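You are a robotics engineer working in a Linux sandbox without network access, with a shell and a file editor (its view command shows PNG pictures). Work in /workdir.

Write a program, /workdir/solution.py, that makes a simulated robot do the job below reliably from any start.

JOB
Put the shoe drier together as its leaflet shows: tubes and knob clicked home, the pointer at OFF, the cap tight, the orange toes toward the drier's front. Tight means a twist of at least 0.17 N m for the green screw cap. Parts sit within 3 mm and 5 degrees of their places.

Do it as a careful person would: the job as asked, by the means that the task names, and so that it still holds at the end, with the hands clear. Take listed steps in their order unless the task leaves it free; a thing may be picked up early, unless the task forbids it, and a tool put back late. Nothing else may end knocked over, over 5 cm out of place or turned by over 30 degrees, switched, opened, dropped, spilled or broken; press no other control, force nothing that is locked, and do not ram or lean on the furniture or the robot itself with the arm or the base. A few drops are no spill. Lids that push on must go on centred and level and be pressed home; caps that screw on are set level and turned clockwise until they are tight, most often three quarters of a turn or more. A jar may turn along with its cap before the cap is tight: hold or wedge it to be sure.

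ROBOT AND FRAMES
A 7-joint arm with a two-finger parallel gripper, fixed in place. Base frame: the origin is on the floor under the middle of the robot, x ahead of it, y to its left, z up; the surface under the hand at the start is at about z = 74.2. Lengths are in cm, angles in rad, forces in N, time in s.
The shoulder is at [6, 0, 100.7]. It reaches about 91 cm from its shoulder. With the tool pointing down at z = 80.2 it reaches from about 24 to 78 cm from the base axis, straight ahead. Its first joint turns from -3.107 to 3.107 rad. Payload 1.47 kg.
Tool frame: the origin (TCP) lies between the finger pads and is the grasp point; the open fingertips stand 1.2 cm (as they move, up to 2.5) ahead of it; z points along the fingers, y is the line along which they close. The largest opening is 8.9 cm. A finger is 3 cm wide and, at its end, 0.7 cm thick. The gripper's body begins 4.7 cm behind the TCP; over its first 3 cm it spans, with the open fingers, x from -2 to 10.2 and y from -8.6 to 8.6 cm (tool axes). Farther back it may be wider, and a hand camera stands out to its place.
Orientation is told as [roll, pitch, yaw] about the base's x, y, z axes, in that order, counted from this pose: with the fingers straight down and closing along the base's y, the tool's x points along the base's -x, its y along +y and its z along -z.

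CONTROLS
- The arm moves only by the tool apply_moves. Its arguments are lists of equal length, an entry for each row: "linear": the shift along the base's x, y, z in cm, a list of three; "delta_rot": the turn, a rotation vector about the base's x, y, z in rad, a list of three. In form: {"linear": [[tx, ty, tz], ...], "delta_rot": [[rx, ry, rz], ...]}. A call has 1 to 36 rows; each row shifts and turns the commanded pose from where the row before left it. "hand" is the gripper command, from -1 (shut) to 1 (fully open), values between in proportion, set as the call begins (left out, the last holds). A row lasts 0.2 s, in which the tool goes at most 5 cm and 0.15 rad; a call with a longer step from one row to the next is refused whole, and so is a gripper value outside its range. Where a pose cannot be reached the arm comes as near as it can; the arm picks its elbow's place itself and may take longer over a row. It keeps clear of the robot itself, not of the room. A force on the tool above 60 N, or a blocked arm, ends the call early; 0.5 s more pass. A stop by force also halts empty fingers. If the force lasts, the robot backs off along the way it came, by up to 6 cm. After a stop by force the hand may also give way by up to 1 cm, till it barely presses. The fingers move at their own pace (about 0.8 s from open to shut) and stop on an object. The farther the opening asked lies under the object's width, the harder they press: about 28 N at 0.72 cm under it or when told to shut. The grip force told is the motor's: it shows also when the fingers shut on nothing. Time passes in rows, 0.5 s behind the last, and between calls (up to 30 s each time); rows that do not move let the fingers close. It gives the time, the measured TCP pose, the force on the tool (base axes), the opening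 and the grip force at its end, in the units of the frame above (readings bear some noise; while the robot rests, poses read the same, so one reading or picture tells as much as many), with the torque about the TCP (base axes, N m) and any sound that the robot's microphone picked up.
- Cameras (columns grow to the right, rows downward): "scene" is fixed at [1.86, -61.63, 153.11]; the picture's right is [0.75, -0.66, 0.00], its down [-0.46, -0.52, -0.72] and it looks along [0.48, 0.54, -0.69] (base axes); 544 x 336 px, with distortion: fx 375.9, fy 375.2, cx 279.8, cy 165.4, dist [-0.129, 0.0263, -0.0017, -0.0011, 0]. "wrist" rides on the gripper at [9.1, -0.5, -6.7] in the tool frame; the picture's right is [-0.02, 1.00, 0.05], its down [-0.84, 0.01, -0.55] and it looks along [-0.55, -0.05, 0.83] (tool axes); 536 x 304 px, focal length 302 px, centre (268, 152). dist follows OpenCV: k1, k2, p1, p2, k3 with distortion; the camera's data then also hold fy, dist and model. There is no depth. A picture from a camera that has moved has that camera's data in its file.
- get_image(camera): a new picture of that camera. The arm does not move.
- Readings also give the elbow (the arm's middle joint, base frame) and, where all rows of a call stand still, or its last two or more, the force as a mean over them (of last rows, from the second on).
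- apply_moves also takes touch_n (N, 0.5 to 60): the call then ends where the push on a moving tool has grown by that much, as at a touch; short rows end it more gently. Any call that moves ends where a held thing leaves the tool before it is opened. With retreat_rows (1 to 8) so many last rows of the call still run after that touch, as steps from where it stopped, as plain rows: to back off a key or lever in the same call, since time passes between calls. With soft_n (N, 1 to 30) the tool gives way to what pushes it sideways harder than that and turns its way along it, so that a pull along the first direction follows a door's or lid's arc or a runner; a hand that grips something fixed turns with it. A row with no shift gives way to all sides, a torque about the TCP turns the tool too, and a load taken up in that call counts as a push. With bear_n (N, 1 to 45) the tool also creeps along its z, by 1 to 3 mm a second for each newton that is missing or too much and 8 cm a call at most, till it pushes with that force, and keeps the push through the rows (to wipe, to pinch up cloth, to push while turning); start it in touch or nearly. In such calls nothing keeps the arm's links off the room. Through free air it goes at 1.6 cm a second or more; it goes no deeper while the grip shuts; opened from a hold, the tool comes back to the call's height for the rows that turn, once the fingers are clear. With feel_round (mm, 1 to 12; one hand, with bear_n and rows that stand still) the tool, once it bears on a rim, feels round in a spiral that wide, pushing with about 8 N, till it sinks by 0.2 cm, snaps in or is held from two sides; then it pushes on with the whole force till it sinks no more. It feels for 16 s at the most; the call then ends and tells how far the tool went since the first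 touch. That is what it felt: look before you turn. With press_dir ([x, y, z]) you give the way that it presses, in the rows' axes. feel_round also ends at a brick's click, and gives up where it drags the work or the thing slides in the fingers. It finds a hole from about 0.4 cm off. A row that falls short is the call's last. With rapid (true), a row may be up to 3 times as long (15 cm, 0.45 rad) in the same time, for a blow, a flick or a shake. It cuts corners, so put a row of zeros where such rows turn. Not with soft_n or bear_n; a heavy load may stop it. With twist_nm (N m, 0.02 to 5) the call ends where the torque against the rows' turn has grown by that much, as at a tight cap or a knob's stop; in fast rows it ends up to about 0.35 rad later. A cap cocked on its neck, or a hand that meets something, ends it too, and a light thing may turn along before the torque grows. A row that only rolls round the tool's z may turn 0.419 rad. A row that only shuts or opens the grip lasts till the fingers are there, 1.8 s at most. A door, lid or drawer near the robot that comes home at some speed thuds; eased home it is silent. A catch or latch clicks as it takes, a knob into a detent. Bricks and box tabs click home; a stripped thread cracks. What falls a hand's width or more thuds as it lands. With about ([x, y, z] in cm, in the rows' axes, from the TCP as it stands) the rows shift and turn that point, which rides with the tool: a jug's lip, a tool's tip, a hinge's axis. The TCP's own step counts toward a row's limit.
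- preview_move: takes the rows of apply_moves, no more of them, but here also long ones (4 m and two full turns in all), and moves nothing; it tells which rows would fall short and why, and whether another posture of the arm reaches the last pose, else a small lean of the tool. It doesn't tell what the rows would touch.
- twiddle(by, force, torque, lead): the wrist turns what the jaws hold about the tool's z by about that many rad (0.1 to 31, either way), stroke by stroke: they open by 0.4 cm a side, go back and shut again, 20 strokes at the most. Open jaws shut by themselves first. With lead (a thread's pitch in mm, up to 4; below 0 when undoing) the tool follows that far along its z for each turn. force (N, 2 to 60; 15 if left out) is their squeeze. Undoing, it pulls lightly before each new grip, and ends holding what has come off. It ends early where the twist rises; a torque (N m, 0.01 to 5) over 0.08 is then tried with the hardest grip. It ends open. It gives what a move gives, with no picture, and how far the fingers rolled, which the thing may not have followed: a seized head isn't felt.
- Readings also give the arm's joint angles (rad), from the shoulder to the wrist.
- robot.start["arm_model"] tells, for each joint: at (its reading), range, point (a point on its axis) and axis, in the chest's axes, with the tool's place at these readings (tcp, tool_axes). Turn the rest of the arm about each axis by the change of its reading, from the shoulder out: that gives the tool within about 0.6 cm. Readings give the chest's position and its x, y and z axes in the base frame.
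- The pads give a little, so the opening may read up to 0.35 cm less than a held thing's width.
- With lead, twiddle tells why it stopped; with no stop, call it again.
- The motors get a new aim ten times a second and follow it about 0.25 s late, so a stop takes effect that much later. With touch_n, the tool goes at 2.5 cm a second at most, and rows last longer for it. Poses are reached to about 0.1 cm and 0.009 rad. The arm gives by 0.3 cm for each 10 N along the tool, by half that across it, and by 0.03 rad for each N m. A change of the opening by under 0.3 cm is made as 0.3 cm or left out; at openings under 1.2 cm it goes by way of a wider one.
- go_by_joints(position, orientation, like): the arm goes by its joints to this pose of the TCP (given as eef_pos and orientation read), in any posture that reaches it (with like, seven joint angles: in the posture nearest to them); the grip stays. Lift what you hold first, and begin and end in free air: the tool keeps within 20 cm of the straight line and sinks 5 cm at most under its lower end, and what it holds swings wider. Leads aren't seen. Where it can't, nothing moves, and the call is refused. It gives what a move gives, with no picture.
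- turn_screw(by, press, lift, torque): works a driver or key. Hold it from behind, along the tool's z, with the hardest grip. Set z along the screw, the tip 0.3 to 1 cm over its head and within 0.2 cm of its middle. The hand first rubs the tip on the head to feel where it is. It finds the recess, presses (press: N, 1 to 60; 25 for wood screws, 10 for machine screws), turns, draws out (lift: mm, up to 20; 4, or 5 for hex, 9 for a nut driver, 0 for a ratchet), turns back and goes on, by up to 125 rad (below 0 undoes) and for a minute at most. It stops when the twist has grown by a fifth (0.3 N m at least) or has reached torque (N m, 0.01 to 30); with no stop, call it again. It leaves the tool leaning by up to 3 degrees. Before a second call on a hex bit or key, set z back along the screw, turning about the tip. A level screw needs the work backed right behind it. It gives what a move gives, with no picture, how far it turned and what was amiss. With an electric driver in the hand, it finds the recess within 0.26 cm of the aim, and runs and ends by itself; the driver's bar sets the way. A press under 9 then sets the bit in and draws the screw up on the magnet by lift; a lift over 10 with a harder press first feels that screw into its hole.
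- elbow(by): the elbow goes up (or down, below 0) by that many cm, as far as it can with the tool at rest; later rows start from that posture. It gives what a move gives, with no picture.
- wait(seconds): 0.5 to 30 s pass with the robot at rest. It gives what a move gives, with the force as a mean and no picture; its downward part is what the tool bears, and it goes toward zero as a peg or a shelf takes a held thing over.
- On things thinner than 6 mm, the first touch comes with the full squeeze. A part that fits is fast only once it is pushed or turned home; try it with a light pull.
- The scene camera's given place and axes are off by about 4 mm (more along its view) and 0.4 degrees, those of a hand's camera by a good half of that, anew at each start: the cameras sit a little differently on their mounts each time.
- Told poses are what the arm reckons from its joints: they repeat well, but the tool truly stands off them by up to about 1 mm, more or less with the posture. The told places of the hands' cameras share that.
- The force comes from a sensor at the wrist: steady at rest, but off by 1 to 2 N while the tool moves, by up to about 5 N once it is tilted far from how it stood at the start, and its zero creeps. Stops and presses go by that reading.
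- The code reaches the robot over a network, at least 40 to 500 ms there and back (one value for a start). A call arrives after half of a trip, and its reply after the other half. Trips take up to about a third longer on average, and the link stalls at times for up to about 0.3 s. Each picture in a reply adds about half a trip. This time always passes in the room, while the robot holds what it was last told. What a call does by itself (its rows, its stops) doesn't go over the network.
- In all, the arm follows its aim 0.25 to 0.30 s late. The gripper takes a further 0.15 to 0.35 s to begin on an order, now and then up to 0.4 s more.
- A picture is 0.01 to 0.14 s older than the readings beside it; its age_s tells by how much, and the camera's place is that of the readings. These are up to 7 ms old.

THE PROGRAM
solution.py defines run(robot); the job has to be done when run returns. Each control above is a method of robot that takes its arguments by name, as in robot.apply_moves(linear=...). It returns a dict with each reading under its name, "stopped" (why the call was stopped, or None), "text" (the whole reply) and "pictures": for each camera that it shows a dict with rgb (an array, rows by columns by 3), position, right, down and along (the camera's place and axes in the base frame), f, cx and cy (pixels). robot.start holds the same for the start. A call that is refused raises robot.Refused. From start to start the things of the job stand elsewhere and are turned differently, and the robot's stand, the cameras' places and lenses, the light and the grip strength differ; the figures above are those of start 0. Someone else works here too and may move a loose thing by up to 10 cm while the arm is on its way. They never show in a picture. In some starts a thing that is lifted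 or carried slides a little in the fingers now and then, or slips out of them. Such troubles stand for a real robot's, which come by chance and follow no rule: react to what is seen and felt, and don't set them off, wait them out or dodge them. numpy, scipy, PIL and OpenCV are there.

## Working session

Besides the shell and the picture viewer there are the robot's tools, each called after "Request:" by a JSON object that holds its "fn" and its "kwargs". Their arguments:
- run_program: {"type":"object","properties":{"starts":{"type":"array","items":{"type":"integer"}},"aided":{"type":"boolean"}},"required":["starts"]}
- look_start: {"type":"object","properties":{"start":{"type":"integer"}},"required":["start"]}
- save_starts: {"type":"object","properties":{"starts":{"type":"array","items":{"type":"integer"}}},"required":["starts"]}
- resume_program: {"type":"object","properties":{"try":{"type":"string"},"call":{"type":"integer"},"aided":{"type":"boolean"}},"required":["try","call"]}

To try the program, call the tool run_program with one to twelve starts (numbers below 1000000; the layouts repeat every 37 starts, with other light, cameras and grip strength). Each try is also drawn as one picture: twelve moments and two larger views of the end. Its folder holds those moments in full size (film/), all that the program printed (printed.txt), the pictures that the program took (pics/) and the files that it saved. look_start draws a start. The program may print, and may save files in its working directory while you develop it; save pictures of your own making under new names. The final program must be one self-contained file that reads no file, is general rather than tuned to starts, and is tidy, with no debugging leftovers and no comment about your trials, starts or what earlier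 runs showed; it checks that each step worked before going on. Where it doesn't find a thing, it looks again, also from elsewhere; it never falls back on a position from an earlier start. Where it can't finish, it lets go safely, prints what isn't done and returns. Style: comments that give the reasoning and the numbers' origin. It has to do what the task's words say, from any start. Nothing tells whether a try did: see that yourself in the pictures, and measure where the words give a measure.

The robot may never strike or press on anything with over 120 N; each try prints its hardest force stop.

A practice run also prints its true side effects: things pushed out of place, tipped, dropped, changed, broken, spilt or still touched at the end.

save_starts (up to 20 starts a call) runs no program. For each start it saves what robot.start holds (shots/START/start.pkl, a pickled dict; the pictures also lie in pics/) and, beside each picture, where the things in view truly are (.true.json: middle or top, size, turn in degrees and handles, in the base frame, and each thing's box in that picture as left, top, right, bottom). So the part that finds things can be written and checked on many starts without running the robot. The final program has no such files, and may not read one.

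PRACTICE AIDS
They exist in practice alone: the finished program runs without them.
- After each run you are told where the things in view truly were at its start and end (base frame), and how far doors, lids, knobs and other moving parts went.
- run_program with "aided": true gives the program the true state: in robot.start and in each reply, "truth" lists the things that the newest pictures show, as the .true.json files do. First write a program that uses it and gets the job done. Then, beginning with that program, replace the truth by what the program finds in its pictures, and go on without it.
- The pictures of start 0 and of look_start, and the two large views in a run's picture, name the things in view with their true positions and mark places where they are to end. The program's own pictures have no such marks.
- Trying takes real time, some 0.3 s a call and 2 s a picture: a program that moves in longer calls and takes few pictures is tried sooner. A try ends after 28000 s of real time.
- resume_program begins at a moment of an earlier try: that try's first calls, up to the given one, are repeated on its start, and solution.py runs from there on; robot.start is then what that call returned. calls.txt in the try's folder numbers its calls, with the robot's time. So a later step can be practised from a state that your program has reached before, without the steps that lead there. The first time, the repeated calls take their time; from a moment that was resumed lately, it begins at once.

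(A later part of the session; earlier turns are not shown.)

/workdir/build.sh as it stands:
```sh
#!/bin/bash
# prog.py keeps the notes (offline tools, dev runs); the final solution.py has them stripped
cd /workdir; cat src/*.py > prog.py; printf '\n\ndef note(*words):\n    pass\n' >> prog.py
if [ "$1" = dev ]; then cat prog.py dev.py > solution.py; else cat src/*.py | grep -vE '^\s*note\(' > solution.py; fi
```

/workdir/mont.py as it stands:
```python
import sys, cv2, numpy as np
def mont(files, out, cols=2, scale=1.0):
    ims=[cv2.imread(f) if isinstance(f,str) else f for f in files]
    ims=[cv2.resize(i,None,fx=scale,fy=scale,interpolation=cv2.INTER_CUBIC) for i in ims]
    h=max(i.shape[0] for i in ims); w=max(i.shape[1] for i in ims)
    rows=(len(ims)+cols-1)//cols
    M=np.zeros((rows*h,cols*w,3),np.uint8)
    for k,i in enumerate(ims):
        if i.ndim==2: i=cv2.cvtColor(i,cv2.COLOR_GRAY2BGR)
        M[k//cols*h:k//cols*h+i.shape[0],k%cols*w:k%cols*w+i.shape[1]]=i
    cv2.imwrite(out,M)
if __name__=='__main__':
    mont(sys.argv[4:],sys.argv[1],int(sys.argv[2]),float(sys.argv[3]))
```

```bash
cd /workdir && cat src/88_hand* src/90_job*
```

```text
# ---------------------------------------------------------------------------------------------
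# Handling one part
# ---------------------------------------------------------------------------------------------

# The seats' chamfers take a part from about 0.15 cm off, and the arm lands up to 0.1 cm off its aim. Further
# tries go mostly along the hand's x, which the camera sees worst and the fingers do not fix.
TRIES = [[(0, 0), (0, 0), (0.17, 0), (-0.17, 0)],
         [(0, 0), (0, 0.15), (0, -0.15), (0.34, 0), (-0.34, 0)],
         [(0, 0), (0.2, 0.15), (-0.2, -0.15), (-0.2, 0.15), (0.2, -0.15)]]
CHAMFER = 0.3         # cm; a part that has sunk deeper is past its seat's mouth
PUSHES = 11, 18, 25   # N; the filter has so little play that it may rub with 15
HARDEST_PRESS = 50.0  # N; push fits take up to about 42, and the arm stops itself at 60
TIGHT = 0.45          # N m; the job asks for 0.17, and the seal alone can rub with 0.3 before the cap is down
THREAD_LEAD = 0.048   # cm for each rad
BUMP = 8.0            # N; tilting the hand changes the sensor's reading by up to 5


class Hand:
    """Fetches parts and fits them."""

    def __init__(self, arm, bench):
        self.arm, self.bench = arm, bench
        self.held = None   # a Part, in the tool's frame
        self.grasp = None  # the Grasp, as long as the fingers are round a part
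        self.bias = 0.0    # by how much higher the fingertips feel the drier than the camera sees it

    def in_hand(self):
        return Part(self.held.kind, self.arm.tool @ self.held.pose)

    def travel(self, goal, joints=None):
        arm = self.arm
        joints = any_posture(goal) if joints is None else joints
        if joints is None:
            raise Trouble("the place is out of reach")
        arm.tare()
        for stop in self.bench.obstacles().route((arm.aim, arm.joints), (goal, joints), arm.opening, self.held):
            arm.swing(*stop)
            if norm(arm.force) > BUMP:
                raise Trouble("the hand met something on its way")

    def look_at_base(self):
        """A picture by which the base's pose is brought up to date: it is light, and shifts as it is worked on."""
        view = self.arm.look()
        if not self.bench.refit_base([view], [self.in_hand()] if self.held else []):
            raise Trouble("the base is no longer where it was seen")
        return view

    # ----- Taking and leaving -----

    def inspect(self, part):
        """Looks for a loose part anew, from close by: from afar the two ends of a fallen one look much alike."""
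        arm, bench, middle = self.arm, self.bench, part.pose(part.kind.middle)
        obstacles, views = bench.obstacles(), []
        for poses in zip(*(round_about(middle, middle[2] + height) for height in (14, 19, 24, 30))):
            stops = [(pose, joints) for pose, joints in filter(None, map(within_reach, poses))
                     if arm.would_see(pose, middle) and obstacles.clearance(joints, FULL_OPENING) >= ROOMY]
            if stops:
                self.travel(*stops[0])
                arm.open(FULL_OPENING)
                views.append(arm.look())
        bench.unsure.discard(part)
        if len(views) < 2:  # it cannot be seen any better than it was
            return
        bench.loose.remove(part)
        scores = bench.search(part.kind.name, 1, views, True, [part], Grid(middle - 8, middle + 8, FINE.cell))
        note("inspect", scores, len(views), scores and (bench.loose[-1].pose.t, bench.loose[-1].pose.R[:, 2]), part.pose.t, part.pose.R[:, 2])
        if max(scores, default=0) < (POSSIBLE + LIKELY) / 2:
            bench.mistaken.append(part)
            raise Trouble("from close by, it is not where it seemed to be")
        bench.unsure.discard(bench.loose[-1])

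    def drag(self, part, tool, joints, shift):
        """Draws a part along its floor with the shut fingers; slowly, as it may wedge under them."""
        arm, bench = self.arm, self.bench
        arm.shut()
        self.travel(tool.raised(HOVER), joints)
        arm.glide(arm.trimmed(arm.aim), still=2)
        arm.tare()
        if arm.touch(arm.aim.raised(bench.floor_under(part) + 0.3 - lowest(arm.tool, 0.0)), 3, step=0.15):
            arm.lean(6)
        arm.move(arm.aim.shifted(shift), step=0.2, touch_n=10)
        arm.glide(arm.aim.shifted(-0.5 * unit(shift)).backed(3), step=0.5)
        bench.loose.remove(part)
        bench.loose.append(Part(part.kind, part.pose.shifted(shift)))
        bench.unsure.add(bench.loose[-1])

    def pick(self, plan, insist):
        """With `insist`, a place just confirmed from above is trusted even if the close look is unclear."""
        arm, bench, kind, grasp = self.arm, self.bench, plan.part.kind, plan.grasp
        ready = (plan.part.pose @ grasp.hold).backed(grasp.back + 1)
        # It may have been moved a little: a slanted hand goes below its top only after seeing it in its place.
        dip = plan.part.pose(kind.vertices)[:, 2].max() + 1 - lowest(ready, grasp.opening)
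        above = within_reach(ready.raised(dip)) if dip > 0 else None
        wary = above and arm.would_see(above[0], plan.part.pose(kind.middle))
        for stop in [above] * bool(wary) + [(ready, plan.pick_joints)]:
            self.travel(*stop)
            arm.open(grasp.opening)
            pose = bench.refit_loose(plan.part, arm.look())
            if pose is None and not insist:
                raise Trouble("it is no longer where it was seen")
        tool = (pose or plan.part.pose) @ grasp.hold
        arm.glide(arm.trimmed(tool.backed(grasp.back)))
        self.grasp = grasp
        if arm.touch(arm.aim.backed(-grasp.back), 6, step=0.4):
            if norm(arm.tool.t - tool.t) > 0.5:  # on the last few mm, it is the floor
                raise Trouble("the fingers met something on their way to it")
            arm.glide(arm.aim.raised(0.1))
        self.grip()
        # The pads centre the part and square it up; only along them does the hand's small error remain.
        self.held = Part(kind, grasp.hold.inverse().shifted(arm.tool.local(tool.t) * [1, 0, 1]))
        bench.loose.remove(plan.part)
        arm.glide(arm.aim.raised(grasp.lift), step=1.0)

    def grip(self):
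        self.arm.shut()
        note("grip", self.arm.opening - self.grasp.width)
        if abs(self.arm.opening - self.grasp.width) > 1.1:  # on curved flanks the pads may bear elsewhere
            raise Trouble("the fingers did not close on it as planned")

    def let_go(self):
        """Opens the fingers a little and draws them off what they are round."""
        arm, grasp = self.arm, self.grasp
        self.held = self.grasp = None
        if arm.opening < grasp.opening - 0.3:
            arm.open(max(arm.opening, grasp.width) + RELEASE)
        arm.glide(arm.aim.backed(grasp.back), step=1.0)

    def put_down(self, goal):
        """Sets the held part down on the mat."""
        arm, part = self.arm, Part(self.held.kind, goal)
        self.travel(goal.raised(2) @ self.held.pose.inverse())
        if not arm.touch(arm.aim.raised(-3), 3, step=0.2):
            raise Trouble("the mat was not felt under it")
        self.bench.loose.append(part)
        self.bench.unsure.add(part)  # it may rock or roll as it is let go
        self.let_go()

    def set_aside(self):
        """Draws the held part out of wherever it is, and puts it on a free place."""
        arm, bench, hold = self.arm, self.bench, self.held.pose.inverse()
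        arm.move(arm.aim.raised(5), step=1.0)
        if not bench.refit_base([arm.look()], [self.in_hand()]):  # it may now stand on what was a free place
            views = views_from(arm, round_about(bench.base.t, OVER_DRIER))
            for view in views:
                view.clear = view.without([(self.held.kind, view.tool @ self.held.pose)])
            find_drier(bench, views)
        obstacles, options = bench.obstacles(), []
        for state in (UPRIGHT, LYING):
            for cost, goal, drop in resting_goals(bench, self.in_hand(), state)(self.grasp):
                tool = goal @ hold
                way = obstacles.corridor([tool.raised(drop), tool, tool.backed(self.grasp.back)], arm.opening + RELEASE)
                if way:
                    options.append((cost + way[0], goal))
            if options:
                return self.put_down(min(options, key=lambda option: option[0])[1])
        raise Trouble("there is no free place to put it")

    def leave_here(self):
        """The last resort: the held part is lowered onto whatever is under it, so that it does not fall."""
        arm = self.arm
        arm.move(arm.aim.raised(self.bench.table - arm.aim.t[2]), step=0.4, touch_n=3)
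        self.let_go()

    # ----- Setting a part into its seat. `mouth` is its pose there, in the base's frame. -----

    def over(self, mouth, height, offset=(0.0, 0.0)):
        """The tool's pose that holds the part this high over the mouth, shifted along the hand's x and y."""
        tool = (self.bench.base @ mouth).raised(height) @ self.held.pose.inverse()
        return tool.shifted(offset[0] * np.cross(UP, tool.R[:, 1]) + offset[1] * tool.R[:, 1])

    def depth(self, mouth):
        return (self.bench.base @ mouth).t[2] - self.in_hand().pose.t[2]

    def gauge(self, ledge, aside):
        """Measures how the part sits in the fingers, since it may have slid or swivelled on the way.

        The slanting camera cannot tell a slide along the fingers from a shift across them, so the part is
        first lowered onto its seat's rim, which gives its height. It is set `aside` toward one finger,
        where the touch cannot swivel it.
        """
        arm, kind = self.arm, self.held.kind
        if arm.touch(arm.trimmed(self.over(ledge, 0.6, aside)), 3, step=0.15):
            arm.glide(arm.aim.raised(0.5))
        view = self.look_at_base()
        arm.glide(arm.trimmed(self.over(ledge, -self.depth(ledge), aside)))
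        if not arm.touch(arm.aim.raised(-1.8), 2.5, step=0.1):
            raise Trouble("the rim of its seat was not felt")
        note("touch", -self.depth(ledge))
        felt = view.tool @ arm.tool.inverse() @ self.in_hand().pose.raised(self.depth(ledge))
        arm.glide(arm.aim.raised(0.7))
        # The pads square up every part but the orange nozzle, whose flanks are rounded.
        skew = 0.012 if kind.name == "orange nozzle" else 0.003
        # A wide search finds a swivelled part but may be misled by shadows: it counts only if it is plainly better.
        # The round parts are so squat that their outline does not tell a swivel.
        fits = [fit_pose(felt, [view], part_matcher(kind, count=400), reaches,
                         (0.1, 0.06, 0.01, 0.003, skew if kind.round else swivel, skew), view.tool.backed(-1))
                for reaches, swivel in (((2, 2, 1.5), 0.02), ((14, 10, 7, 5, 3, 2, 1.5), 0.08))]
        fit = fits[1] if fits[1].support > fits[0].support + 0.08 else fits[0]
        note("held", np.array([f.support for f in fits]), (fit.pose.t - felt.t)[:3] @ view.tool.R[:, :2], rot_vector(fit.pose.R @ felt.R.T) @ view.tool.R[:, 1])
        pose = with_pointer(kind, fit.pose if fit.support > 0.6 else felt, [view])
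        self.held = Part(kind, view.tool.inverse() @ pose)

    def sink(self, mouth, depth):
        """Lowers the part for as long as it gets on, and tells whether that is this deep."""
        arm, reached, pushes = self.arm, 0.0, list(PUSHES)
        enough = max(depth - 0.2, 0.6 * depth)
        while True:
            arm.touch(arm.aim.raised(self.depth(mouth) - depth - 0.5), 5, step=0.15)
            note("sink", self.depth(mouth) - depth, ((self.in_hand().pose.t - (self.bench.base @ mouth).t) * [1, 1, 0]) @ arm.tool.R[:, :2], pushes[0])
            gain, reached = self.depth(mouth) - reached, self.depth(mouth)
            if reached > enough:
                return True
            if gain < CHAMFER < reached and len(pushes) > 1:  # it is in the hole, and merely tight
                pushes.pop(0)
            elif gain < 0.07:
                return False
            for _ in range(pushes[0] // 3):  # the chamfer or the hole guides it; each step adds some 3 N
                if self.depth(mouth) < enough:
                    arm.lean(pushes[0], pliant=True)

    def insert(self, step, goal):
        arm, bench = self.arm, self.bench
        mouth, ledge = (Pose(bench.base.R.T @ goal.R, bench.seat(step, z).t) for z in (step.mouth, step.rim))
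        # A dark foot is held toward the camera, so that it shows against the white top and not against its hole.
        # The cap has 0.45 cm of play round the cedar block.
        aside = (0.9 if step.rim == 0 else 0.0, 1.0 if step.name == "cap" else 0.6)
        high = self.over(ledge, 3.0, aside)
        self.travel(high if any_posture(high) is not None else self.over(ledge, HOVER, aside))
        for offsets in TRIES:
            self.look_at_base()
            self.gauge(ledge, aside)
            if norm(rot_vector(self.over(ledge, 0).R @ arm.tool.R.T)) > 0.5:  # from afar, the pointer was misjudged
                self.travel(self.over(ledge, 3.0))
            arm.glide(arm.trimmed(self.over(ledge, 0.5)), still=2)
            arm.tare()
            self.look_at_base()
            for again, offset in enumerate(offsets):
                start = arm.trimmed(self.over(mouth, 0.35, offset))  # trimmed by where the last try landed
                if again:
                    arm.glide(arm.aim.raised(max(0.4, start.t[2] + 0.2 - arm.aim.t[2])), step=0.5)
                if not arm.touch(start, 4, step=0.2) and self.sink(mouth, (step.mouth - step.stop) * bench.scale):
                    return
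            arm.glide(arm.aim.raised(self.depth(ledge) + HOVER), step=0.5)
            arm.glide(arm.trimmed(self.over(ledge, HOVER, aside)))
        raise Trouble("it does not go into its seat")

    # ----- Making it fast -----

    def snapped(self):
        """A catch snaps as it takes, and pops if it comes off again."""
        return [sound for sound in self.arm.sounds if sound in ("snap", "pop")][-1:] == ["snap"]

    def poise(self, step):
        """Brings the shut fingers over the step's part. Gives the tool's pose in which they touch it if it is home."""
        arm, bench = self.arm, self.bench
        top = bench.base(bench.seat(step, step.home).t) + bench.kinds[step.name].height * UP
        tool, joints = pressing_pose(top, bench.obstacles(but=step), arm.aim, spins=step.name == "knob")
        self.travel(tool.raised(HOVER), joints)
        arm.shut()
        arm.tare()
        return tool

    def touch_top(self, tool):
        """How far the part under the poised fingers stands proud of its home; -inf if none is felt."""
        arm = self.arm
        felt = arm.touch(arm.trimmed(tool.raised(-0.6)), 3, step=0.15)
        proud = arm.tool.t[2] - tool.t[2] if felt else -math.inf
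        note("top", proud)
        arm.glide(arm.aim.raised(3))
        return proud

    def feels_seated(self, step, height):
        """Whether the step's part is there, and no higher than this."""
        return -0.3 < self.touch_top(self.poise(step)) - self.bias < (height - step.home) * self.bench.scale + 0.27

    def press(self, step):
        """Pushes on the part's top, harder and harder, until it snaps in. The filter has no catch, but may stick.

        The first 15 N or so come in one go: under a light push, the loose knob can rattle round on its shaft.
        """
        arm, tool, catch = self.arm, self.poise(step), step.name in SNAPPING
        hardest = HARDEST_PRESS if catch else PUSHES[-1]
        contact = arm.trimmed(tool.raised((step.stop - step.home) * self.bench.scale))
        arm.glide(pushed(contact, -0.5))
        arm.touch(pushed(contact, 1.3), 30, step=0.5)
        for _ in range(20):
            if self.snapped() or not 3 < arm.force[2] < hardest - 2:
                break
            arm.lean(hardest)
        note("pressed", arm.force.round(), arm.sounds)
        arm.glide(pushed(contact, -0.5), step=0.5, still=2)
        proud = self.touch_top(tool)
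        if catch and not self.snapped() or abs(proud) > 0.6:
            raise Trouble("it did not go home")
        self.bias = np.clip(proud, -0.25, 0.25)

    def straddle(self, step, tips):
        """Brings the upright, open fingers round the step's round part, their tips this high over its foot."""
        arm, (kind, pose) = self.arm, self.bench.fitted_part(step)
        width = 2 * kind.sections[0, 1]
        tool = Pose(rot_z(hand_yaw(arm.aim)) @ TOOL_DOWN, pose.t).raised(tips + tip_ahead(width))
        self.grasp = Grasp(0, None, 0, width, width + RELEASE, kind.height - tips + 1.5, 0)
        arm.open(width + RELEASE)
        arm.glide(arm.trimmed(tool.raised(arm.tool.t[2] - tool.t[2])))
        if arm.touch(arm.trimmed(tool), 6, step=0.4):
            raise Trouble("the fingers met something on their way to it")

    def room_to_turn(self, step, sign):
        """How far the upright hand can turn about the step's part, clockwise (sign -1) or the other way."""
        arm, obstacles = self.arm, self.bench.obstacles(but=step)

        def free(turn):
            joints = arm.joints - sign * turn * np.eye(7)[6]  # the last joint turns against the hand's yaw
            inward = abs(joints[6]) < max(1.7, abs(arm.joints[6]))
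            return inward and obstacles.clearance(joints, self.grasp.opening) > 0.1

        return max(itertools.takewhile(free, np.arange(0.1, 4.7, 0.1)), default=0.0)

    def pointer_error(self, step):
        """By how much the knob's pointer is turned from OFF, as seen from just over the knob."""
        if self.arm.opening < 3:  # nearly shut fingers hide the knob
            self.arm.open(4)
        view = self.look_at_base()
        error = pointer_turn(*self.bench.fitted_part(step), [view])
        note("pointer", error and np.degrees(error))
        if error is None:
            raise Trouble("its pointer is not to be seen")
        return error

    def point_knob(self, step):
        """Turns the knob to OFF. That has to be done while it sits loose: once clicked home, it no longer turns."""
        arm = self.arm
        for tolerance in np.radians([1.5, 2, 2.5, 3.5]):
            error = self.pointer_error(step)
            if abs(error) < tolerance:
                return
            self.straddle(step, 0.5)
            if abs(arm.joints[6] + error) > JOINT_HIGH[6]:  # the last joint would come to its end: begin farther back
                arm.glide(arm.aim.turned(error * UP, arm.aim.t))
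            self.grip()
            arm.glide(arm.aim.turned(-error * UP, arm.aim.t), turn=0.05)
            self.let_go()
        raise Trouble("its pointer does not stay at OFF")

    def screw(self, step):
        """Screws the cap down stroke by stroke, and tightens it."""
        arm = self.arm
        self.straddle(step, 0.75)
        clockwise = self.room_to_turn(step, -1)
        stroke = min(clockwise + self.room_to_turn(step, 1), 3.0)
        if stroke < 0.5:
            raise Trouble("there is no room to turn it")
        start = arm.aim.turned(max(0.0, stroke - clockwise) * UP, arm.aim.t)
        for _ in range(math.ceil(20 / stroke)):  # the thread is less than two turns long
            arm.glide(start, still=2)
            arm.tare()
            self.grip()
            arm.lean(7)
            end = arm.aim.turned(-stroke * UP, arm.aim.t).raised(-THREAD_LEAD * stroke)
            if arm.move(end, turn=0.1, twist_nm=0.1) and self.tighten():
                break
            arm.open(self.grasp.opening)
        else:
            raise Trouble("it does not get tight")
        self.let_go()
        if not self.feels_seated(step, step.home):
            raise Trouble("it is tight but not down")

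    def tighten(self):
        """Turns on in small steps, as a stopped stroke springs back. Pushing down keeps the base from turning along."""
        arm, twists = self.arm, []
        for _ in range(3):
            arm.lean(14)
        while len(twists) < 40 and max(twists, default=0) < TIGHT:
            arm.glide(arm.aim.turned(-0.015 * UP, arm.tool.t), still=2)
            twists.append(arm.twist)
        note("twists", np.array(twists))
        return twists[-1] >= TIGHT or np.mean(twists[-4:]) > 0.21  # pads that slip short of TIGHT have done enough


# ---------------------------------------------------------------------------------------------
# The job
# ---------------------------------------------------------------------------------------------

PATIENCE = 8   # so many troubles with one step, and the job is given up
AWKWARD = 8.0  # a plan that costs more has a weak grip or little room: two easy moves may be better
DETOUR = 3.0   # the cost of such a second move; it grows with each grasp, so that detours come to an end


class Job:
    def __init__(self, robot):
        self.arm = Arm(robot)
        self.bench = self.hand = None
        self.todo, self.flaws = list(STEPS), []
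        self.upset = set()  # kinds of which one may have fallen
        # A fit to a picture that shows too little can fail numerically; that too is a reason to look again.
        self.mishaps = (Trouble, robot.Refused, ValueError, IndexError, cv2.error)
        self.failed = []    # tool poses of this step's grasps that came to nothing

    def take_stock(self, views):
        """Finds the loose parts and the clutter; looks from more places if a part is missing."""
        bench, steps = self.bench, [step for step in self.todo if step not in self.bench.fitted]
        if not bench.find_parts(views, steps, self.upset):
            views = views + survey(self.arm, azimuth(bench.base.t), WIDER_RINGS)
            bench.find_parts(views, steps, self.upset)
        bench.map_clutter(views)
        note("stock", [(k.name, p.t.round(1).tolist(), round(p.tilt, 1)) for k, p in bench.loose])

    def check_nozzles(self):
        """Looks at the drier from all sides. Only the nozzles are not held fast, so only they can have come off."""
        bench = self.bench
        views = views_from(self.arm, round_about(bench.base.t, OVER_DRIER))
        find_drier(bench, views)
        for step in [step for step in bench.fitted if "nozzle" in step.name]:
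            if not bench.looks_seated(step, views):
                self.forget(step)
        return views

    def forget(self, step):
        """The step's part is not in its seat after all."""
        del self.bench.fitted[step]
        self.todo = [other for other in STEPS if other in self.todo or other is step]
        self.upset.add(step.name)

    def recover(self, turn):
        """After a trouble nothing is taken for granted: everything is looked for anew, `turn` rad farther round."""
        arm, bench = self.arm, self.bench
        self.free_hand()
        views = survey(arm, azimuth(bench.base.t) + turn, RINGS)
        find_drier(bench, views)
        views += self.check_nozzles()
        for step in self.todo[:1]:  # its part may sit in the seat, if only by having dropped into it
            bench.fitted[step] = step.stop
            if not (bench.looks_seated(step, views[-4:])
                    and ("nozzle" in step.name or self.hand.feels_seated(step, step.stop))):
                self.forget(step)
        self.take_stock(views)

    def plan(self, part, goals):
        bench = self.bench

        def penalty(grasp):
            tool = part.pose @ grasp.hold
            return 1.5 * sum(norm(tool.t - bad.t) < 1 and norm(rot_vector(tool.R @ bad.R.T)) < 0.3
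                             for bad in self.failed)

        options = [grasp._replace(cost=grasp.cost + penalty(grasp))
                   for grasp in grasps(part, bench.scale, bench.floor_under(part))]
        return choose(sorted(options, key=lambda g: g.cost), bench.obstacles(but=part), part, goals, self.arm.joints)

    def take(self, plan, insist):
        note("PLAN", plan.part.kind.name, plan.goal.t[2] > self.bench.table + 1.7 and plan.goal.tilt < 1, plan.cost, plan.grasp.cost, np.degrees(plan.grasp.lean))
        self.failed.append(plan.part.pose @ plan.grasp.hold)
        self.hand.pick(plan, insist)

    def rearrange(self, parts, insist):
        """Stands one of these parts up on a free place; failing that, lays or drags it where it is easier to take."""
        plans = []
        for state in (UPRIGHT, LYING):
            if all(plan.cost > AWKWARD for plan in plans):
                plans += filter(None, (self.plan(part, resting_goals(self.bench, part, state)) for part in parts))
        if plans:
            plan = min(plans, key=lambda p: p.cost + DETOUR * max(1, len(self.failed)) * (p.goal.tilt > 0.3))
            self.take(plan, insist)
            return self.hand.put_down(plan.goal)
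        for part in parts:
            plan = drag_plan(self.bench, part)
            if plan:
                note("DRAG", plan[2], plan[0].R[:, 2])
                return self.hand.drag(part, *plan)
        raise Trouble("there is no way to take it")

    def fetch(self, step, insist):
        """Takes a part for the step so that it can be fitted, and gives its pose in the seat.

        One that has fallen over, stands far out or is hemmed in is rearranged first.
        """
        bench = self.bench
        for _ in range(10):
            parts = sorted((part for part in bench.loose if part.kind.name == step.name), key=lambda p: p.pose.tilt)
            if not parts:
                raise Trouble("it is not to be seen")
            unsure, goals = [part for part in parts if part in bench.unsure], fitting_goals(self.arm, bench, step)
            plans = [self.plan(part, goals) for part in parts if part.pose.tilt < 0.3 and part not in unsure]
            if any(plans):
                plan = min(filter(None, plans), key=lambda p: p.cost)
                self.take(plan, insist)
                return plan.goal
            if unsure:
                self.hand.inspect(unsure[0])
            else:
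                self.rearrange(parts, insist)
        raise Trouble("there is no grasp that reaches its seat")

    def install(self, step, insist):
        bench, hand = self.bench, self.hand
        if step not in bench.fitted:
            goal = self.fetch(step, insist)
            self.arm.sounds.clear()
            hand.insert(step, goal)
            bench.fitted[step] = step.stop
            hand.let_go()
            if not bench.looks_seated(step, [hand.look_at_base()]):
                raise Trouble("it is not seen in its seat")
        if step.name == "knob" and not hand.snapped():
            hand.point_knob(step)
        if step.name in (*SNAPPING, "filter"):
            hand.press(step)
        if step.name == "knob" and abs(hand.pointer_error(step)) > np.radians(5):
            self.flaws.append("the pointer at OFF")  # the light base would come up with the knob: it has to stay
        if step.name == "cap":
            hand.screw(step)
        bench.fitted[step] = step.home

    def free_hand(self):
        """Leaves the hand empty and open, high over the table."""
        arm, hand = self.arm, self.hand
        try:
            if hand.held:
                arm.shut()
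                if arm.opening > 0.5:
                    hand.set_aside()
        except self.mishaps:
            if hand.held and arm.opening > 0.5:
                hand.leave_here()
        if hand.grasp:
            hand.let_go()
        rise(arm)
        arm.open(FULL_OPENING)

    def work(self):
        self.bench, views = find_base(self.arm)
        self.hand = Hand(self.arm, self.bench)
        self.take_stock(views)
        troubles = 0
        for _ in range(4 * PATIENCE):
            try:
                if troubles:
                    self.recover(0.12 * (troubles % 3 - 1))
                while self.todo:
                    self.install(self.todo[0], insist=troubles > 1)
                    self.todo.pop(0)
                    troubles, self.failed = 0, []
                self.free_hand()
                self.check_nozzles()
                if not self.todo:
                    return
                raise Trouble("it has come off again")
            except self.mishaps as trouble:
                print(f"{self.todo[0].name if self.todo else 'last look'}: {trouble}")
                note("TROUBLE", trouble if isinstance(trouble, Trouble) else __import__("traceback").format_exc()[-600:])
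                troubles += 1
                self.upset.update(step.name for step in self.todo[:1])
                if troubles == PATIENCE:
                    break
        self.free_hand()


def run(robot):
    job = Job(robot)
    try:
        job.work()
    except job.mishaps as trouble:
        print(trouble)
    left = job.flaws + [step.name for step in job.todo]
    print("Not done: " + ", ".join(left) if left else "The shoe drier is put together.")
```

```bash
cd /workdir && ls runs/048_start219/pics/*.png | tail -50 | xargs -n1 basename | tr '\n' ' '; echo; sed -n '395,500p' runs/048_start219/calls.txt | cut -c1-170
```

```text
417_wrist.png 421_wrist.png 430_wrist.png 432_wrist.png 437_wrist.png 442_wrist.png 447_wrist.png 455_wrist.png 457_wrist.png 462_wrist.png 476_wrist.png 478_wrist.png 484_wrist.png 501_wrist.png 503_wrist.png 508_wrist.png 528_wrist.png 538_wrist.png 540_wrist.png 543_wrist.png 545_wrist.png 547_wrist.png 549_wrist.png 551_wrist.png 553_wrist.png 555_wrist.png 557_wrist.png 559_wrist.png 561_wrist.png 563_wrist.png 565_wrist.png 567_wrist.png 569_wrist.png 571_wrist.png 573_wrist.png 575_wrist.png 579_wrist.png 586_wrist.png 588_wrist.png 593_wrist.png 601_wrist.png 607_wrist.png 614_wrist.png 616_wrist.png 621_wrist.png 626_wrist.png 630_wrist.png 632_wrist.png 634_wrist.png 636_wrist.png 
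395 716.4 s apply_moves
396 718.4 s apply_moves
397 718.7 s get_image
398 720.7 s go_by_joints
399 723.1 s go_by_joints
400 724.6 s go_by_joints
401 726.4 s apply_moves
402 726.7 s get_image
403 727.9 s apply_moves
404 732.0 s apply_moves
405 734.3 s apply_moves
406 735.7 s apply_moves
407 737.5 s go_by_joints
408 739.4 s go_by_joints
409 739.7 s get_image
410 744.1 s apply_moves
411 744.4 s get_image
412 745.6 s apply_moves
413 748.9 s apply_moves
414 749.9 s apply_moves
415 751.4 s apply_moves
416 751.6 s get_image
417 752.9 s apply_moves
418 754.8 s apply_moves
419 755.8 s apply_moves
420 757.0 s apply_moves
421 758.7 s apply_moves
422 759.7 s apply_moves
423 761.0 s apply_moves
424 762.9 s apply_moves
425 763.9 s apply_moves
426 765.3 s apply_moves
427 767.3 s apply_moves
428 768.7 s apply_moves
429 769.7 s apply_moves
430 770.0 s get_image
431 771.8 s apply_moves
432 772.0 s get_image
433 773.3 s apply_moves
434 776.0 s apply_moves
435 777.0 s apply_moves
436 778.4 s apply_moves
437 778.7 s get_image
438 779.9 s apply_moves
439 781.8 s apply_moves
440 782.8 s apply_moves
441 784.0 s apply_moves
442 786.2 s apply_moves
443 787.4 s apply_moves
444 788.8 s apply_moves
445 790.8 s apply_moves
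446 791.8 s apply_moves
447 793.2 s apply_moves
448 795.0 s apply_moves
449 796.1 s apply_moves
450 797.7 s apply_moves
451 799.6 s apply_moves
452 801.0 s apply_moves
453 802.0 s apply_moves
454 802.3 s get_image
455 804.1 s apply_moves
456 804.4 s get_image
457 805.6 s apply_moves
458 808.4 s apply_moves
459 809.4 s apply_moves
460 810.9 s apply_moves
461 811.1 s get_image
462 812.4 s apply_moves
463 814.4 s apply_moves
464 815.4 s apply_moves
465 816.6 s apply_moves
466 818.7 s apply_moves
467 820.0 s apply_moves
468 821.4 s apply_moves
469 823.4 s apply_moves
470 824.4 s apply_moves
471 825.8 s apply_moves
472 827.6 s apply_moves
473 828.7 s apply_moves
474 830.1 s apply_moves
475 832.0 s apply_moves
476 833.5 s apply_moves
477 834.5 s apply_moves
478 835.7 s apply_moves
479 837.5 s apply_moves
480 837.8 s get_image
481 841.9 s go_by_joints
482 843.6 s go_by_joints
483 846.7 s apply_moves
484 848.3 s apply_moves
485 850.1 s apply_moves
486 851.5 s go_by_joints
487 853.0 s go_by_joints
488 854.8 s apply_moves
489 857.8 s go_by_joints
490 858.1 s get_image
491 860.1 s go_by_joints
492 860.4 s get_image
493 862.7 s go_by_joints
494 863.0 s get_image
495 864.5 s go_by_joints
496 864.8 s get_image
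497 866.3 s go_by_joints
498 866.6 s get_image
499 868.3 s go_by_joints
500 868.6 s get_image
```

```bash
cd /workdir && python3 -c "
import cv2
from mont import mont
ims=[]
for n in (417,421,430,432,437,442,447,455,457,462,476,478,484,501,503,508,528,607,614,616,621):
    im=cv2.imread(f'runs/048_start219/pics/{n}_wrist.png'); cv2.putText(im,str(n),(5,20),0,.7,(0,0,255),2); ims.append(im)
mont(ims[5:],'v/a.png',4,0.9)
"
```

```text
(no output)
```

View /workdir/v/a.png

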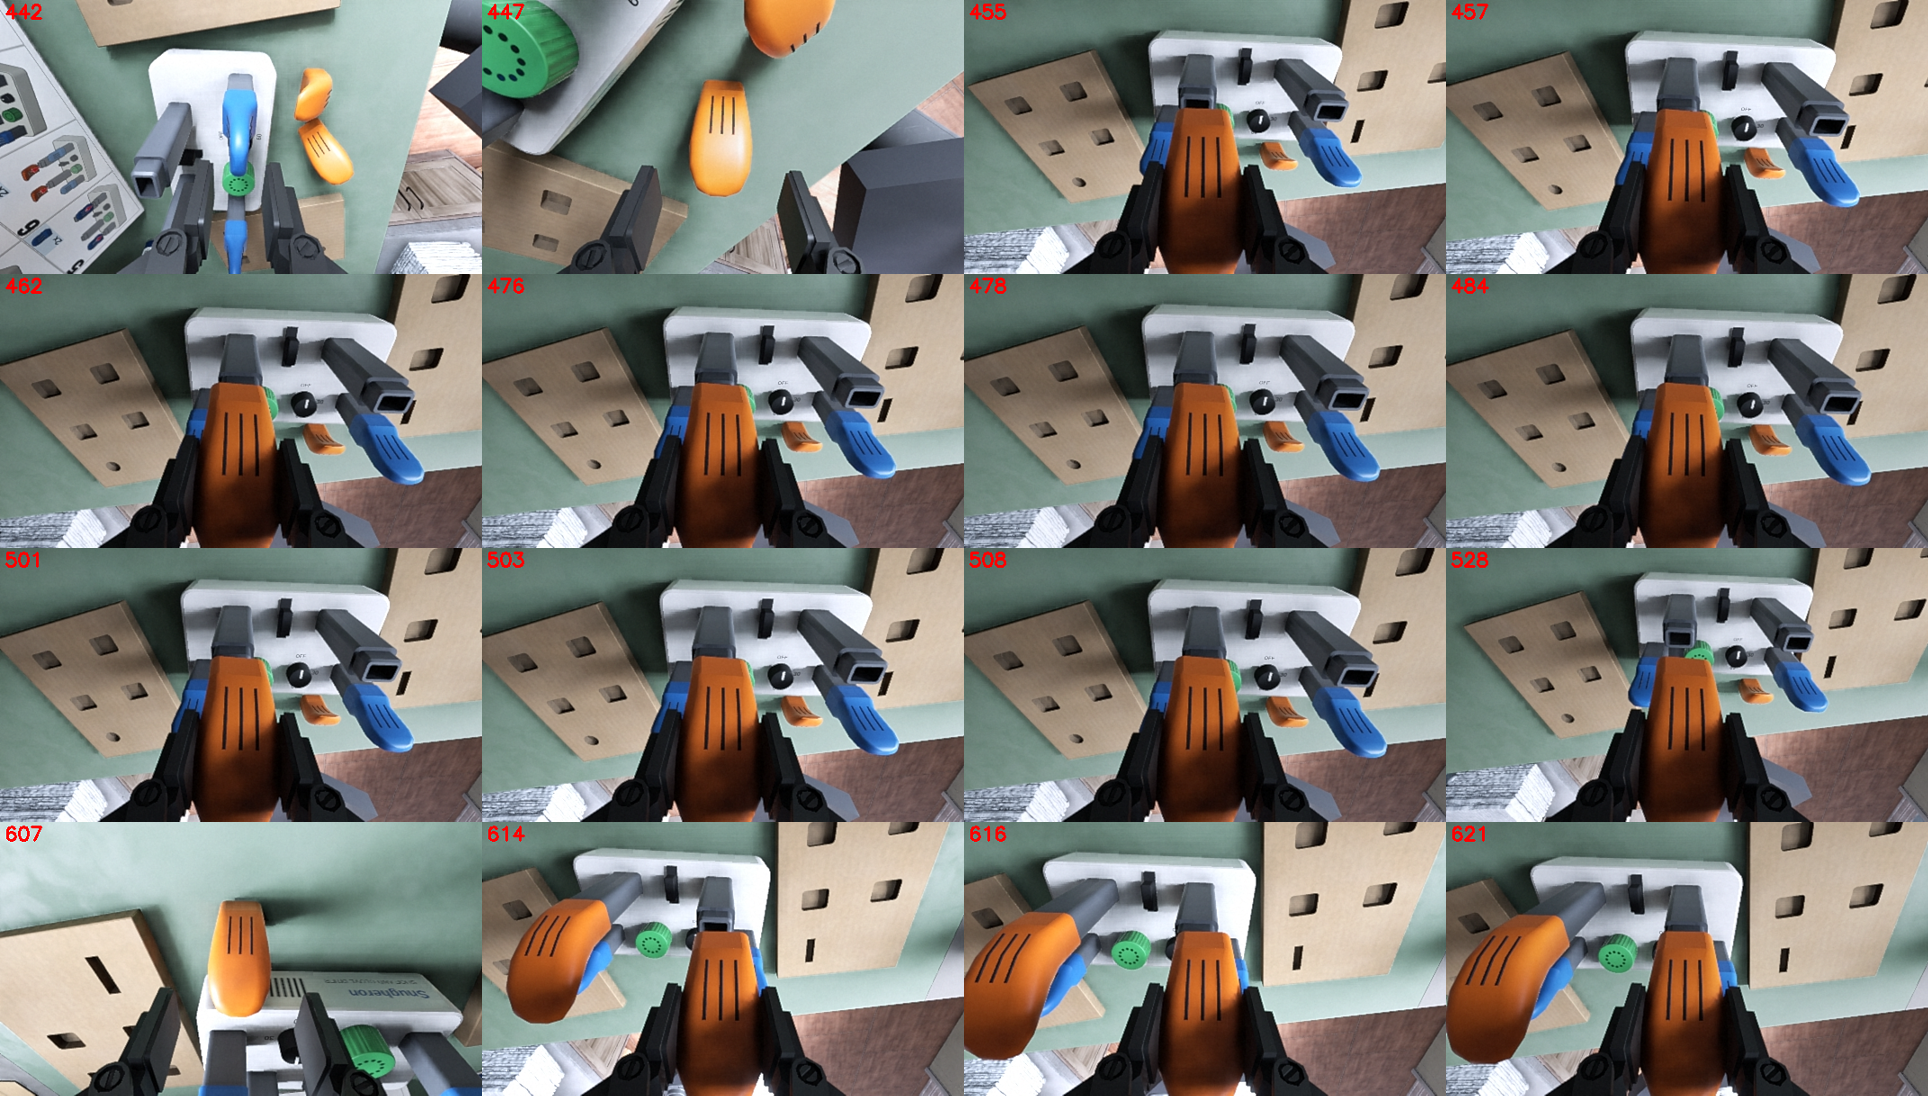

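```bash
cd /workdir && ./build.sh dev && cat tr.sh
```

```text
#!/bin/bash
# tr.sh RUN PATTERN BEFORE AFTER : compact trace round the first match
grep -B$3 -A$4 -m${5:-1} -E "$2" runs/$1/trace.txt | grep -v '^# base' | sed -E 's/ T=\[[^]]*\]//; s/ mF=(None|\[[^]]*\])//; s/apply //; s/ t=[0-9.]+//; s/\{\} //; s/([0-9]\.[0-9][0-9])[0-9]+/\1/g; s/, /,/g' | cut -c1-210
```

Request:
{"fn": "run_program", "kwargs": {"starts": [219], "aided": true}}

```text
start 219: the program ran to its end; ended at 822 s after 456 calls; force stops 0; side effects: none; picture: runs/049_start219/film.png
truly, at the start (base frame, cm): shoe drier base middle [42.1, 43.6, 76.8], turned -59.0 degrees; orange shoe nozzle middle [29.3, 36.0, 77.4], turned -105.0 degrees; blue glove nozzle middle [58.2, 45.7, 77.2], turned -148.0 degrees; orange shoe nozzle middle [36.6, 30.8, 77.4], turned 120.0 degrees; blue glove nozzle middle [69.1, 15.3, 77.2], turned -78.0 degrees; air filter middle [47.1, 22.0, 77.1], turned 132.0 degrees; cedar scent block middle [9.8, 40.8, 75.1], turned 176.0 degrees; long air tube middle [66.3, 26.2, 80.9], turned 131.0 degrees; short air tube middle [27.6, 63.1, 78.5], turned 138.0 degrees; long air tube middle [59.9, 33.5, 80.9], turned 132.0 degrees; short air tube middle [20.4, 69.6, 78.5], turned 139.0 degrees; green screw cap middle [18.3, 50.6, 76.6], turned -138.0 degrees; black timer knob middle [52.1, 15.6, 76.1], turned 89.0 degrees; packing insert middle [18.1, 59.7, 74.3], turned -42.0 degrees
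truly, at the end (base frame, cm): shoe drier base middle [42.1, 43.6, 76.8], turned -59.0 degrees; orange shoe nozzle middle [41.5, 49.6, 93.0], turned -59.0 degrees; blue glove nozzle middle [44.2, 34.4, 87.9], turned 121.0 degrees; orange shoe nozzle middle [47.2, 40.3, 93.0], turned -59.0 degrees; blue glove nozzle middle [35.0, 49.7, 87.9], turned -59.0 degrees; air filter middle [45.4, 45.6, 78.2], turned 121.0 degrees; long air tube middle [48.2, 40.9, 83.6], turned 121.0 degrees; short air tube middle [35.0, 49.7, 81.2], turned 121.0 degrees; long air tube middle [42.6, 50.2, 83.6], turned 121.0 degrees; short air tube middle [44.2, 34.4, 81.2], turned -59.0 degrees; green screw cap middle [38.0, 44.4, 80.5], turned -30.0 degrees; black timer knob middle [40.9, 39.5, 80.0], turned -59.0 degrees
truly, parts that move: card box lid flap turns from 90 (shut) to 0 (open) degrees: 0 at the start, 0 to 0 on the way, 0 at the end; card box left lid wing turns from 90 (shut) to 0 (open) degrees: 0 at the start, 0 to 0 on the way, 0 at the end; card box left back ear turns from 90 (shut) to 0 (open) degrees: 0 at the start, 0 to 0 on the way, 0 at the end
The shoe drier is put together.
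```

```bash
cd /workdir && ./build.sh && cmp solution.py clean_048.py; d=$(ls -d runs/*_start219 | tail -1); echo $d; tail -70 $d/trace.txt | cut -c1-200; wc -l v/t86.txt; grep -v "True $" v/t86.txt
```

```text
runs/049_start219
# touch 0.027
  411 apply {} t=743.4 p=[42.05, 49.13, 97.61] o=[-0.002, -0.002, -2.597] F=[-0.1, -0.1, 0.2] mF=None T=[0.02, -0.02, 0.0] w=4.31 j7=0.398 ez=124.21  
# held [0.973 0.955] [-0.069  0.031] -0.017
  412 apply {} t=744.8 p=[41.75, 49.64, 97.29] o=[0.007, 0.012, -2.606] F=[-0.2, -0.1, 0.2] mF=[-0.11, -0.03, 0.18] T=[0.03, -0.03, 0.0] w=4.31 j7=0.424 ez=124.19  
  413 look[76]
# base 0.982 327 [0.016 0.023] -0.000
  414 apply {'touch_n': 4} t=747.1 p=[41.65, 49.66, 97.22] o=[0.0, 0.017, -2.606] F=[0.0, 0.0, 0.2] mF=None T=[0.01, 0.0, 0.0] w=4.31 j7=0.424 ez=124.31  
  415 apply {'touch_n': 5} t=751.5 p=[41.62, 49.64, 95.31] o=[0.007, 0.021, -2.604] F=[0.9, 0.2, 1.1] mF=None T=[-0.01, -0.1, 0.02] w=4.31 j7=0.429 ez=124.2 stopped in row 17: the force on the tool ch
# sink 0.004 [-0.086  0.015] 11
  416 apply {'hand': 0.19535939749583986} t=754.1 p=[41.7, 49.66, 95.31] o=[0.002, 0.014, -2.604] F=[-0.3, 0.0, 0.3] mF=[-0.07, -0.02, 0.44] T=[0.02, -0.04, -0.01] w=5.28 j7=0.424 ez=124.09  
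  417 apply {} t=755.9 p=[41.58, 49.61, 99.86] o=[0.002, 0.014, -2.604] F=[0.2, 0.1, 0.4] mF=None T=[0.0, 0.03, -0.01] w=5.28 j7=0.424 ez=124.4  
  418 look[77]
# base 0.966 375 [-0.035 -0.013] 0.000
# in seat 0.905
# PLAN orange nozzle True 0.638 0.000 0.000
  419 go_by {} t=758.0 p=[41.49, 49.63, 103.81] o=[0.002, 0.014, -2.604] F=[-0.4, 0.0, 1.2] mF=None T=[0.03, -0.04, 0.0] w=5.28 j7=0.426 ez=124.2  
  420 go_by {} t=762.6 p=[36.4, 30.62, 103.84] o=[0.0, -0.002, 0.515] F=[0.1, -0.1, 0.6] mF=None T=[0.04, 0.02, 0.01] w=5.28 j7=-2.875 ez=130.51  
  421 go_by {} t=764.2 p=[36.34, 30.67, 85.37] o=[-0.002, 0.002, 0.514] F=[-0.3, -0.2, 0.8] mF=None T=[0.05, -0.04, 0.0] w=5.28 j7=-2.861 ez=129.7  
  422 apply {'hand': 0.46502231884415446} t=765.9 p=[36.37, 30.67, 85.37] o=[0.0, 0.0, 0.514] F=[-0.2, -0.1, 0.9] mF=[-0.2, -0.14, 0.91] T=[0.03, -0.02, 0.0] w=6.49 j7=-2.861 ez=129.79  
  423 look[78]
# refit orange nozzle 0.891 [-0.078 -0.021 -0.   ]
  424 apply {} t=767.3 p=[36.3, 30.67, 84.3] o=[0.0, -0.002, 0.529] F=[0.1, -0.2, 0.1] mF=None T=[0.04, 0.02, 0.0] w=6.49 j7=-2.871 ez=129.59  
  425 apply {'touch_n': 6} t=770.5 p=[36.31, 30.68, 79.75] o=[0.0, -0.001, 0.527] F=[-0.1, -0.1, 0.9] mF=None T=[0.02, -0.01, 0.01] w=6.49 j7=-2.859 ez=128.71  
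  426 apply {'hand': -1.0} t=772.9 p=[36.31, 30.69, 79.78] o=[0.0, -0.001, 0.527] F=[-0.2, 0.1, 0.9] mF=[-0.16, 0.02, 0.99] T=[0.04, -0.02, 0.01] w=4.31 j7=-2.861 ez=128.71  
# grip -0.009
  427 apply {} t=774.3 p=[36.2, 30.59, 82.76] o=[0.0, -0.001, 0.527] F=[0.2, 0.0, 0.1] mF=None T=[0.02, 0.02, 0.0] w=4.36 j7=-2.868 ez=129.4  
  428 go_by {} t=776.0 p=[36.31, 30.6, 99.86] o=[0.0, -0.003, 0.527] F=[0.4, -0.4, 0.5] mF=None T=[0.07, 0.06, 0.0] w=4.31 j7=-2.892 ez=130.5  
  429 go_by {} t=780.5 p=[47.66, 39.86, 99.8] o=[0.002, -0.002, -2.594] F=[-0.2, 0.0, -0.1] mF=None T=[0.02, -0.03, 0.0] w=4.36 j7=0.216 ez=126.4  
  430 look[79]
# base 0.969 340 [ 0.03  -0.025] -0.003
  431 apply {'touch_n': 3} t=785.2 p=[47.7, 39.86, 97.42] o=[0.002, -0.002, -2.6] F=[0.2, -0.2, 0.2] mF=None T=[0.04, 0.02, 0.01] w=4.36 j7=0.225 ez=126.3  
  432 look[80]
# base 0.967 322 [ 0.021 -0.019] 0.000
  433 apply {} t=786.7 p=[47.58, 39.77, 97.43] o=[0.002, -0.002, -2.6] F=[0.1, -0.1, 0.1] mF=None T=[0.04, 0.02, 0.0] w=4.4 j7=0.225 ez=126.3  
  434 apply {'touch_n': 2.5} t=789.5 p=[47.63, 39.78, 96.77] o=[0.002, 0.0, -2.6] F=[0.2, 0.2, 1.0] mF=None T=[0.05, 0.03, 0.0] w=4.4 j7=0.223 ez=126.29 stopped in row 10: the force on the tool change
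# touch -0.039
  435 apply {} t=790.5 p=[47.6, 39.76, 97.48] o=[0.002, -0.002, -2.6] F=[0.0, 0.3, 0.4] mF=None T=[-0.02, 0.0, 0.0] w=4.4 j7=0.225 ez=126.3  
# held [0.882 0.921] [ 0.003 -0.011] -0.017
  436 apply {} t=792.0 p=[47.28, 40.2, 97.23] o=[0.0, 0.021, -2.623] F=[0.3, -0.2, 0.1] mF=[0.33, -0.09, 0.01] T=[0.06, 0.05, 0.0] w=4.4 j7=0.258 ez=126.61  
  437 look[81]
# base 0.959 306 [-0.022  0.001] 0.000
  438 apply {'touch_n': 4} t=793.5 p=[47.28, 40.34, 97.1] o=[0.0, 0.021, -2.614] F=[0.2, -0.2, 0.5] mF=None T=[0.05, 0.03, 0.0] w=4.4 j7=0.251 ez=126.5  
  439 apply {'touch_n': 5} t=795.7 p=[47.33, 40.25, 96.65] o=[0.002, 0.019, -2.614] F=[0.3, -0.5, 1.1] mF=None T=[-0.03, 0.0, 0.0] w=4.4 j7=0.251 ez=126.5 stopped in row 7: the force on the tool chang
# sink -1.431 [0.068 0.042] 11
  440 apply {} t=797.1 p=[47.29, 40.23, 96.4] o=[0.003, 0.014, -2.616] F=[1.1, -1.0, 0.8] mF=[1.05, -1.22, 2.53] T=[-0.06, -0.1, 0.01] w=4.4 j7=0.253 ez=126.38  
  441 apply {} t=798.5 p=[47.35, 40.25, 96.23] o=[0.005, 0.014, -2.616] F=[0.6, -2.3, 1.8] mF=[0.46, -2.36, 1.89] T=[-0.14, -0.1, 0.01] w=4.4 j7=0.255 ez=126.27  
  442 apply {} t=799.9 p=[47.33, 40.23, 95.89] o=[0.002, 0.014, -2.616] F=[0.8, -0.8, -0.2] mF=[0.78, -1.1, 0.33] T=[-0.04, -0.09, 0.01] w=4.4 j7=0.251 ez=126.31  
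  443 apply {'touch_n': 5} t=802.3 p=[47.39, 40.26, 95.29] o=[0.003, 0.016, -2.618] F=[0.1, 0.0, 0.7] mF=None T=[-0.05, -0.03, 0.0] w=4.4 j7=0.255 ez=126.3 stopped in row 8: the force on the tool chan
# sink -0.068 [0.106 0.074] 11
  444 apply {'hand': 0.2134831460674158} t=804.0 p=[47.26, 40.26, 95.29] o=[0.003, 0.016, -2.609] F=[0.0, 0.0, 0.5] mF=[0.19, 0.04, 0.51] T=[0.02, 0.0, 0.0] w=5.43 j7=0.248 ez=126.3  
  445 apply {} t=805.8 p=[47.21, 40.25, 99.84] o=[0.003, 0.016, -2.609] F=[-0.2, -0.1, 0.4] mF=None T=[0.03, -0.02, 0.0] w=5.43 j7=0.248 ez=126.61  
  446 look[82]
# base 0.941 353 [-0.005  0.028] 0.001
# in seat 0.909
  447 go_by {} t=807.6 p=[47.21, 40.17, 109.04] o=[0.003, 0.016, -2.607] F=[-0.6, 0.0, 0.6] mF=None T=[0.01, -0.09, 0.0] w=5.43 j7=0.248 ez=126.3  
  448 apply {'hand': 1.0} t=809.4 p=[47.22, 40.16, 109.03] o=[0.003, 0.016, -2.609] F=[-0.7, 0.1, 0.7] mF=[-0.65, 0.13, 0.67] T=[0.01, -0.11, -0.01] w=8.89 j7=0.246 ez=126.3  
  449 go_by {} t=812.6 p=[43.13, 36.38, 114.97] o=[0.004, -0.004, 1.719] F=[-0.2, 0.0, 0.1] mF=None T=[0.02, -0.03, 0.0] w=8.89 j7=2.189 ez=128.32  
  450 look[83]
  451 go_by {} t=815.7 p=[46.51, 41.21, 115.03] o=[-0.002, -0.003, -3.065] F=[0.0, -0.5, 0.5] mF=None T=[0.09, -0.01, 0.0] w=8.89 j7=0.723 ez=123.6  
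  452 look[84]
  453 go_by {} t=818.8 p=[39.06, 47.34, 115.04] o=[0.001, 0.0, -1.461] F=[0.5, 0.4, 0.8] mF=None T=[-0.04, 0.06, 0.0] w=8.89 j7=-0.707 ez=123.81  
  454 look[85]
  455 go_by {} t=821.9 p=[34.89, 43.25, 114.98] o=[0.0, 0.003, 0.04] F=[0.1, -0.2, 0.9] mF=None T=[0.06, 0.02, 0.0] w=8.89 j7=-2.192 ez=128.3  
  456 look[86]
# base 0.983 1593 [-0.027  0.027] -0.000
# in seat 0.698
# in seat 0.763
# in seat 0.868
# in seat 0.772
# cpu 60.270
112 v/t86.txt
033_start182 area 1.04 cpu111 glare 175 leaflet True short tube 0.72
033_start185 area 1.05 cpu100 glare 175 leaflet True WIDER, long tube 0.70, MISS orange nozzle 47.8/0.94
033_start186 area 1.04 cpu224 glare 175 leaflet True WIDER, long tube 0.73, long tube 0.70, short tube 0.61, short tube 0.60, orange nozzle 0.67
033_start188 area 1.04 cpu37 glare 175 leaflet False 
033_start191 area 1.04 cpu165 glare 175 leaflet True long tube 0.67, long tube 0.70, short tube 0.69, short tube 0.68
033_start192 area 1.04 cpu196 glare 175 leaflet True long tube 0.69, long tube 0.73, blue nozzle 0.71, filter 0.71
018_start112 area 1.04 cpu154 glare 175 leaflet True long tube 0.73, short tube 0.70
019_start124 area 1.04 cpu126 glare 175 leaflet True short tube 0.71, short tube 0.68
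046_start208 area 1.04 cpu109 glare 175 leaflet True short tube 0.70
046_start214 area 1.04 cpu141 glare 175 leaflet True filter 0.64
044_start1008 area 1.04 cpu104 glare 175 leaflet True short tube 0.73
044_start1051 area 1.04 cpu140 glare 175 leaflet True blue nozzle 0.70, filter 0.71
044_start191 area 1.05 cpu167 glare 175 leaflet True long tube 0.66, long tube 0.70, short tube 0.68, short tube 0.68
044_start192 area 1.04 cpu233 glare 175 leaflet True long tube 0.71, short tube 0.71, blue nozzle 0.73, filter 0.71
043_start1051 area 1.05 cpu136 glare 175 leaflet True blue nozzle 0.67, filter 0.70
```

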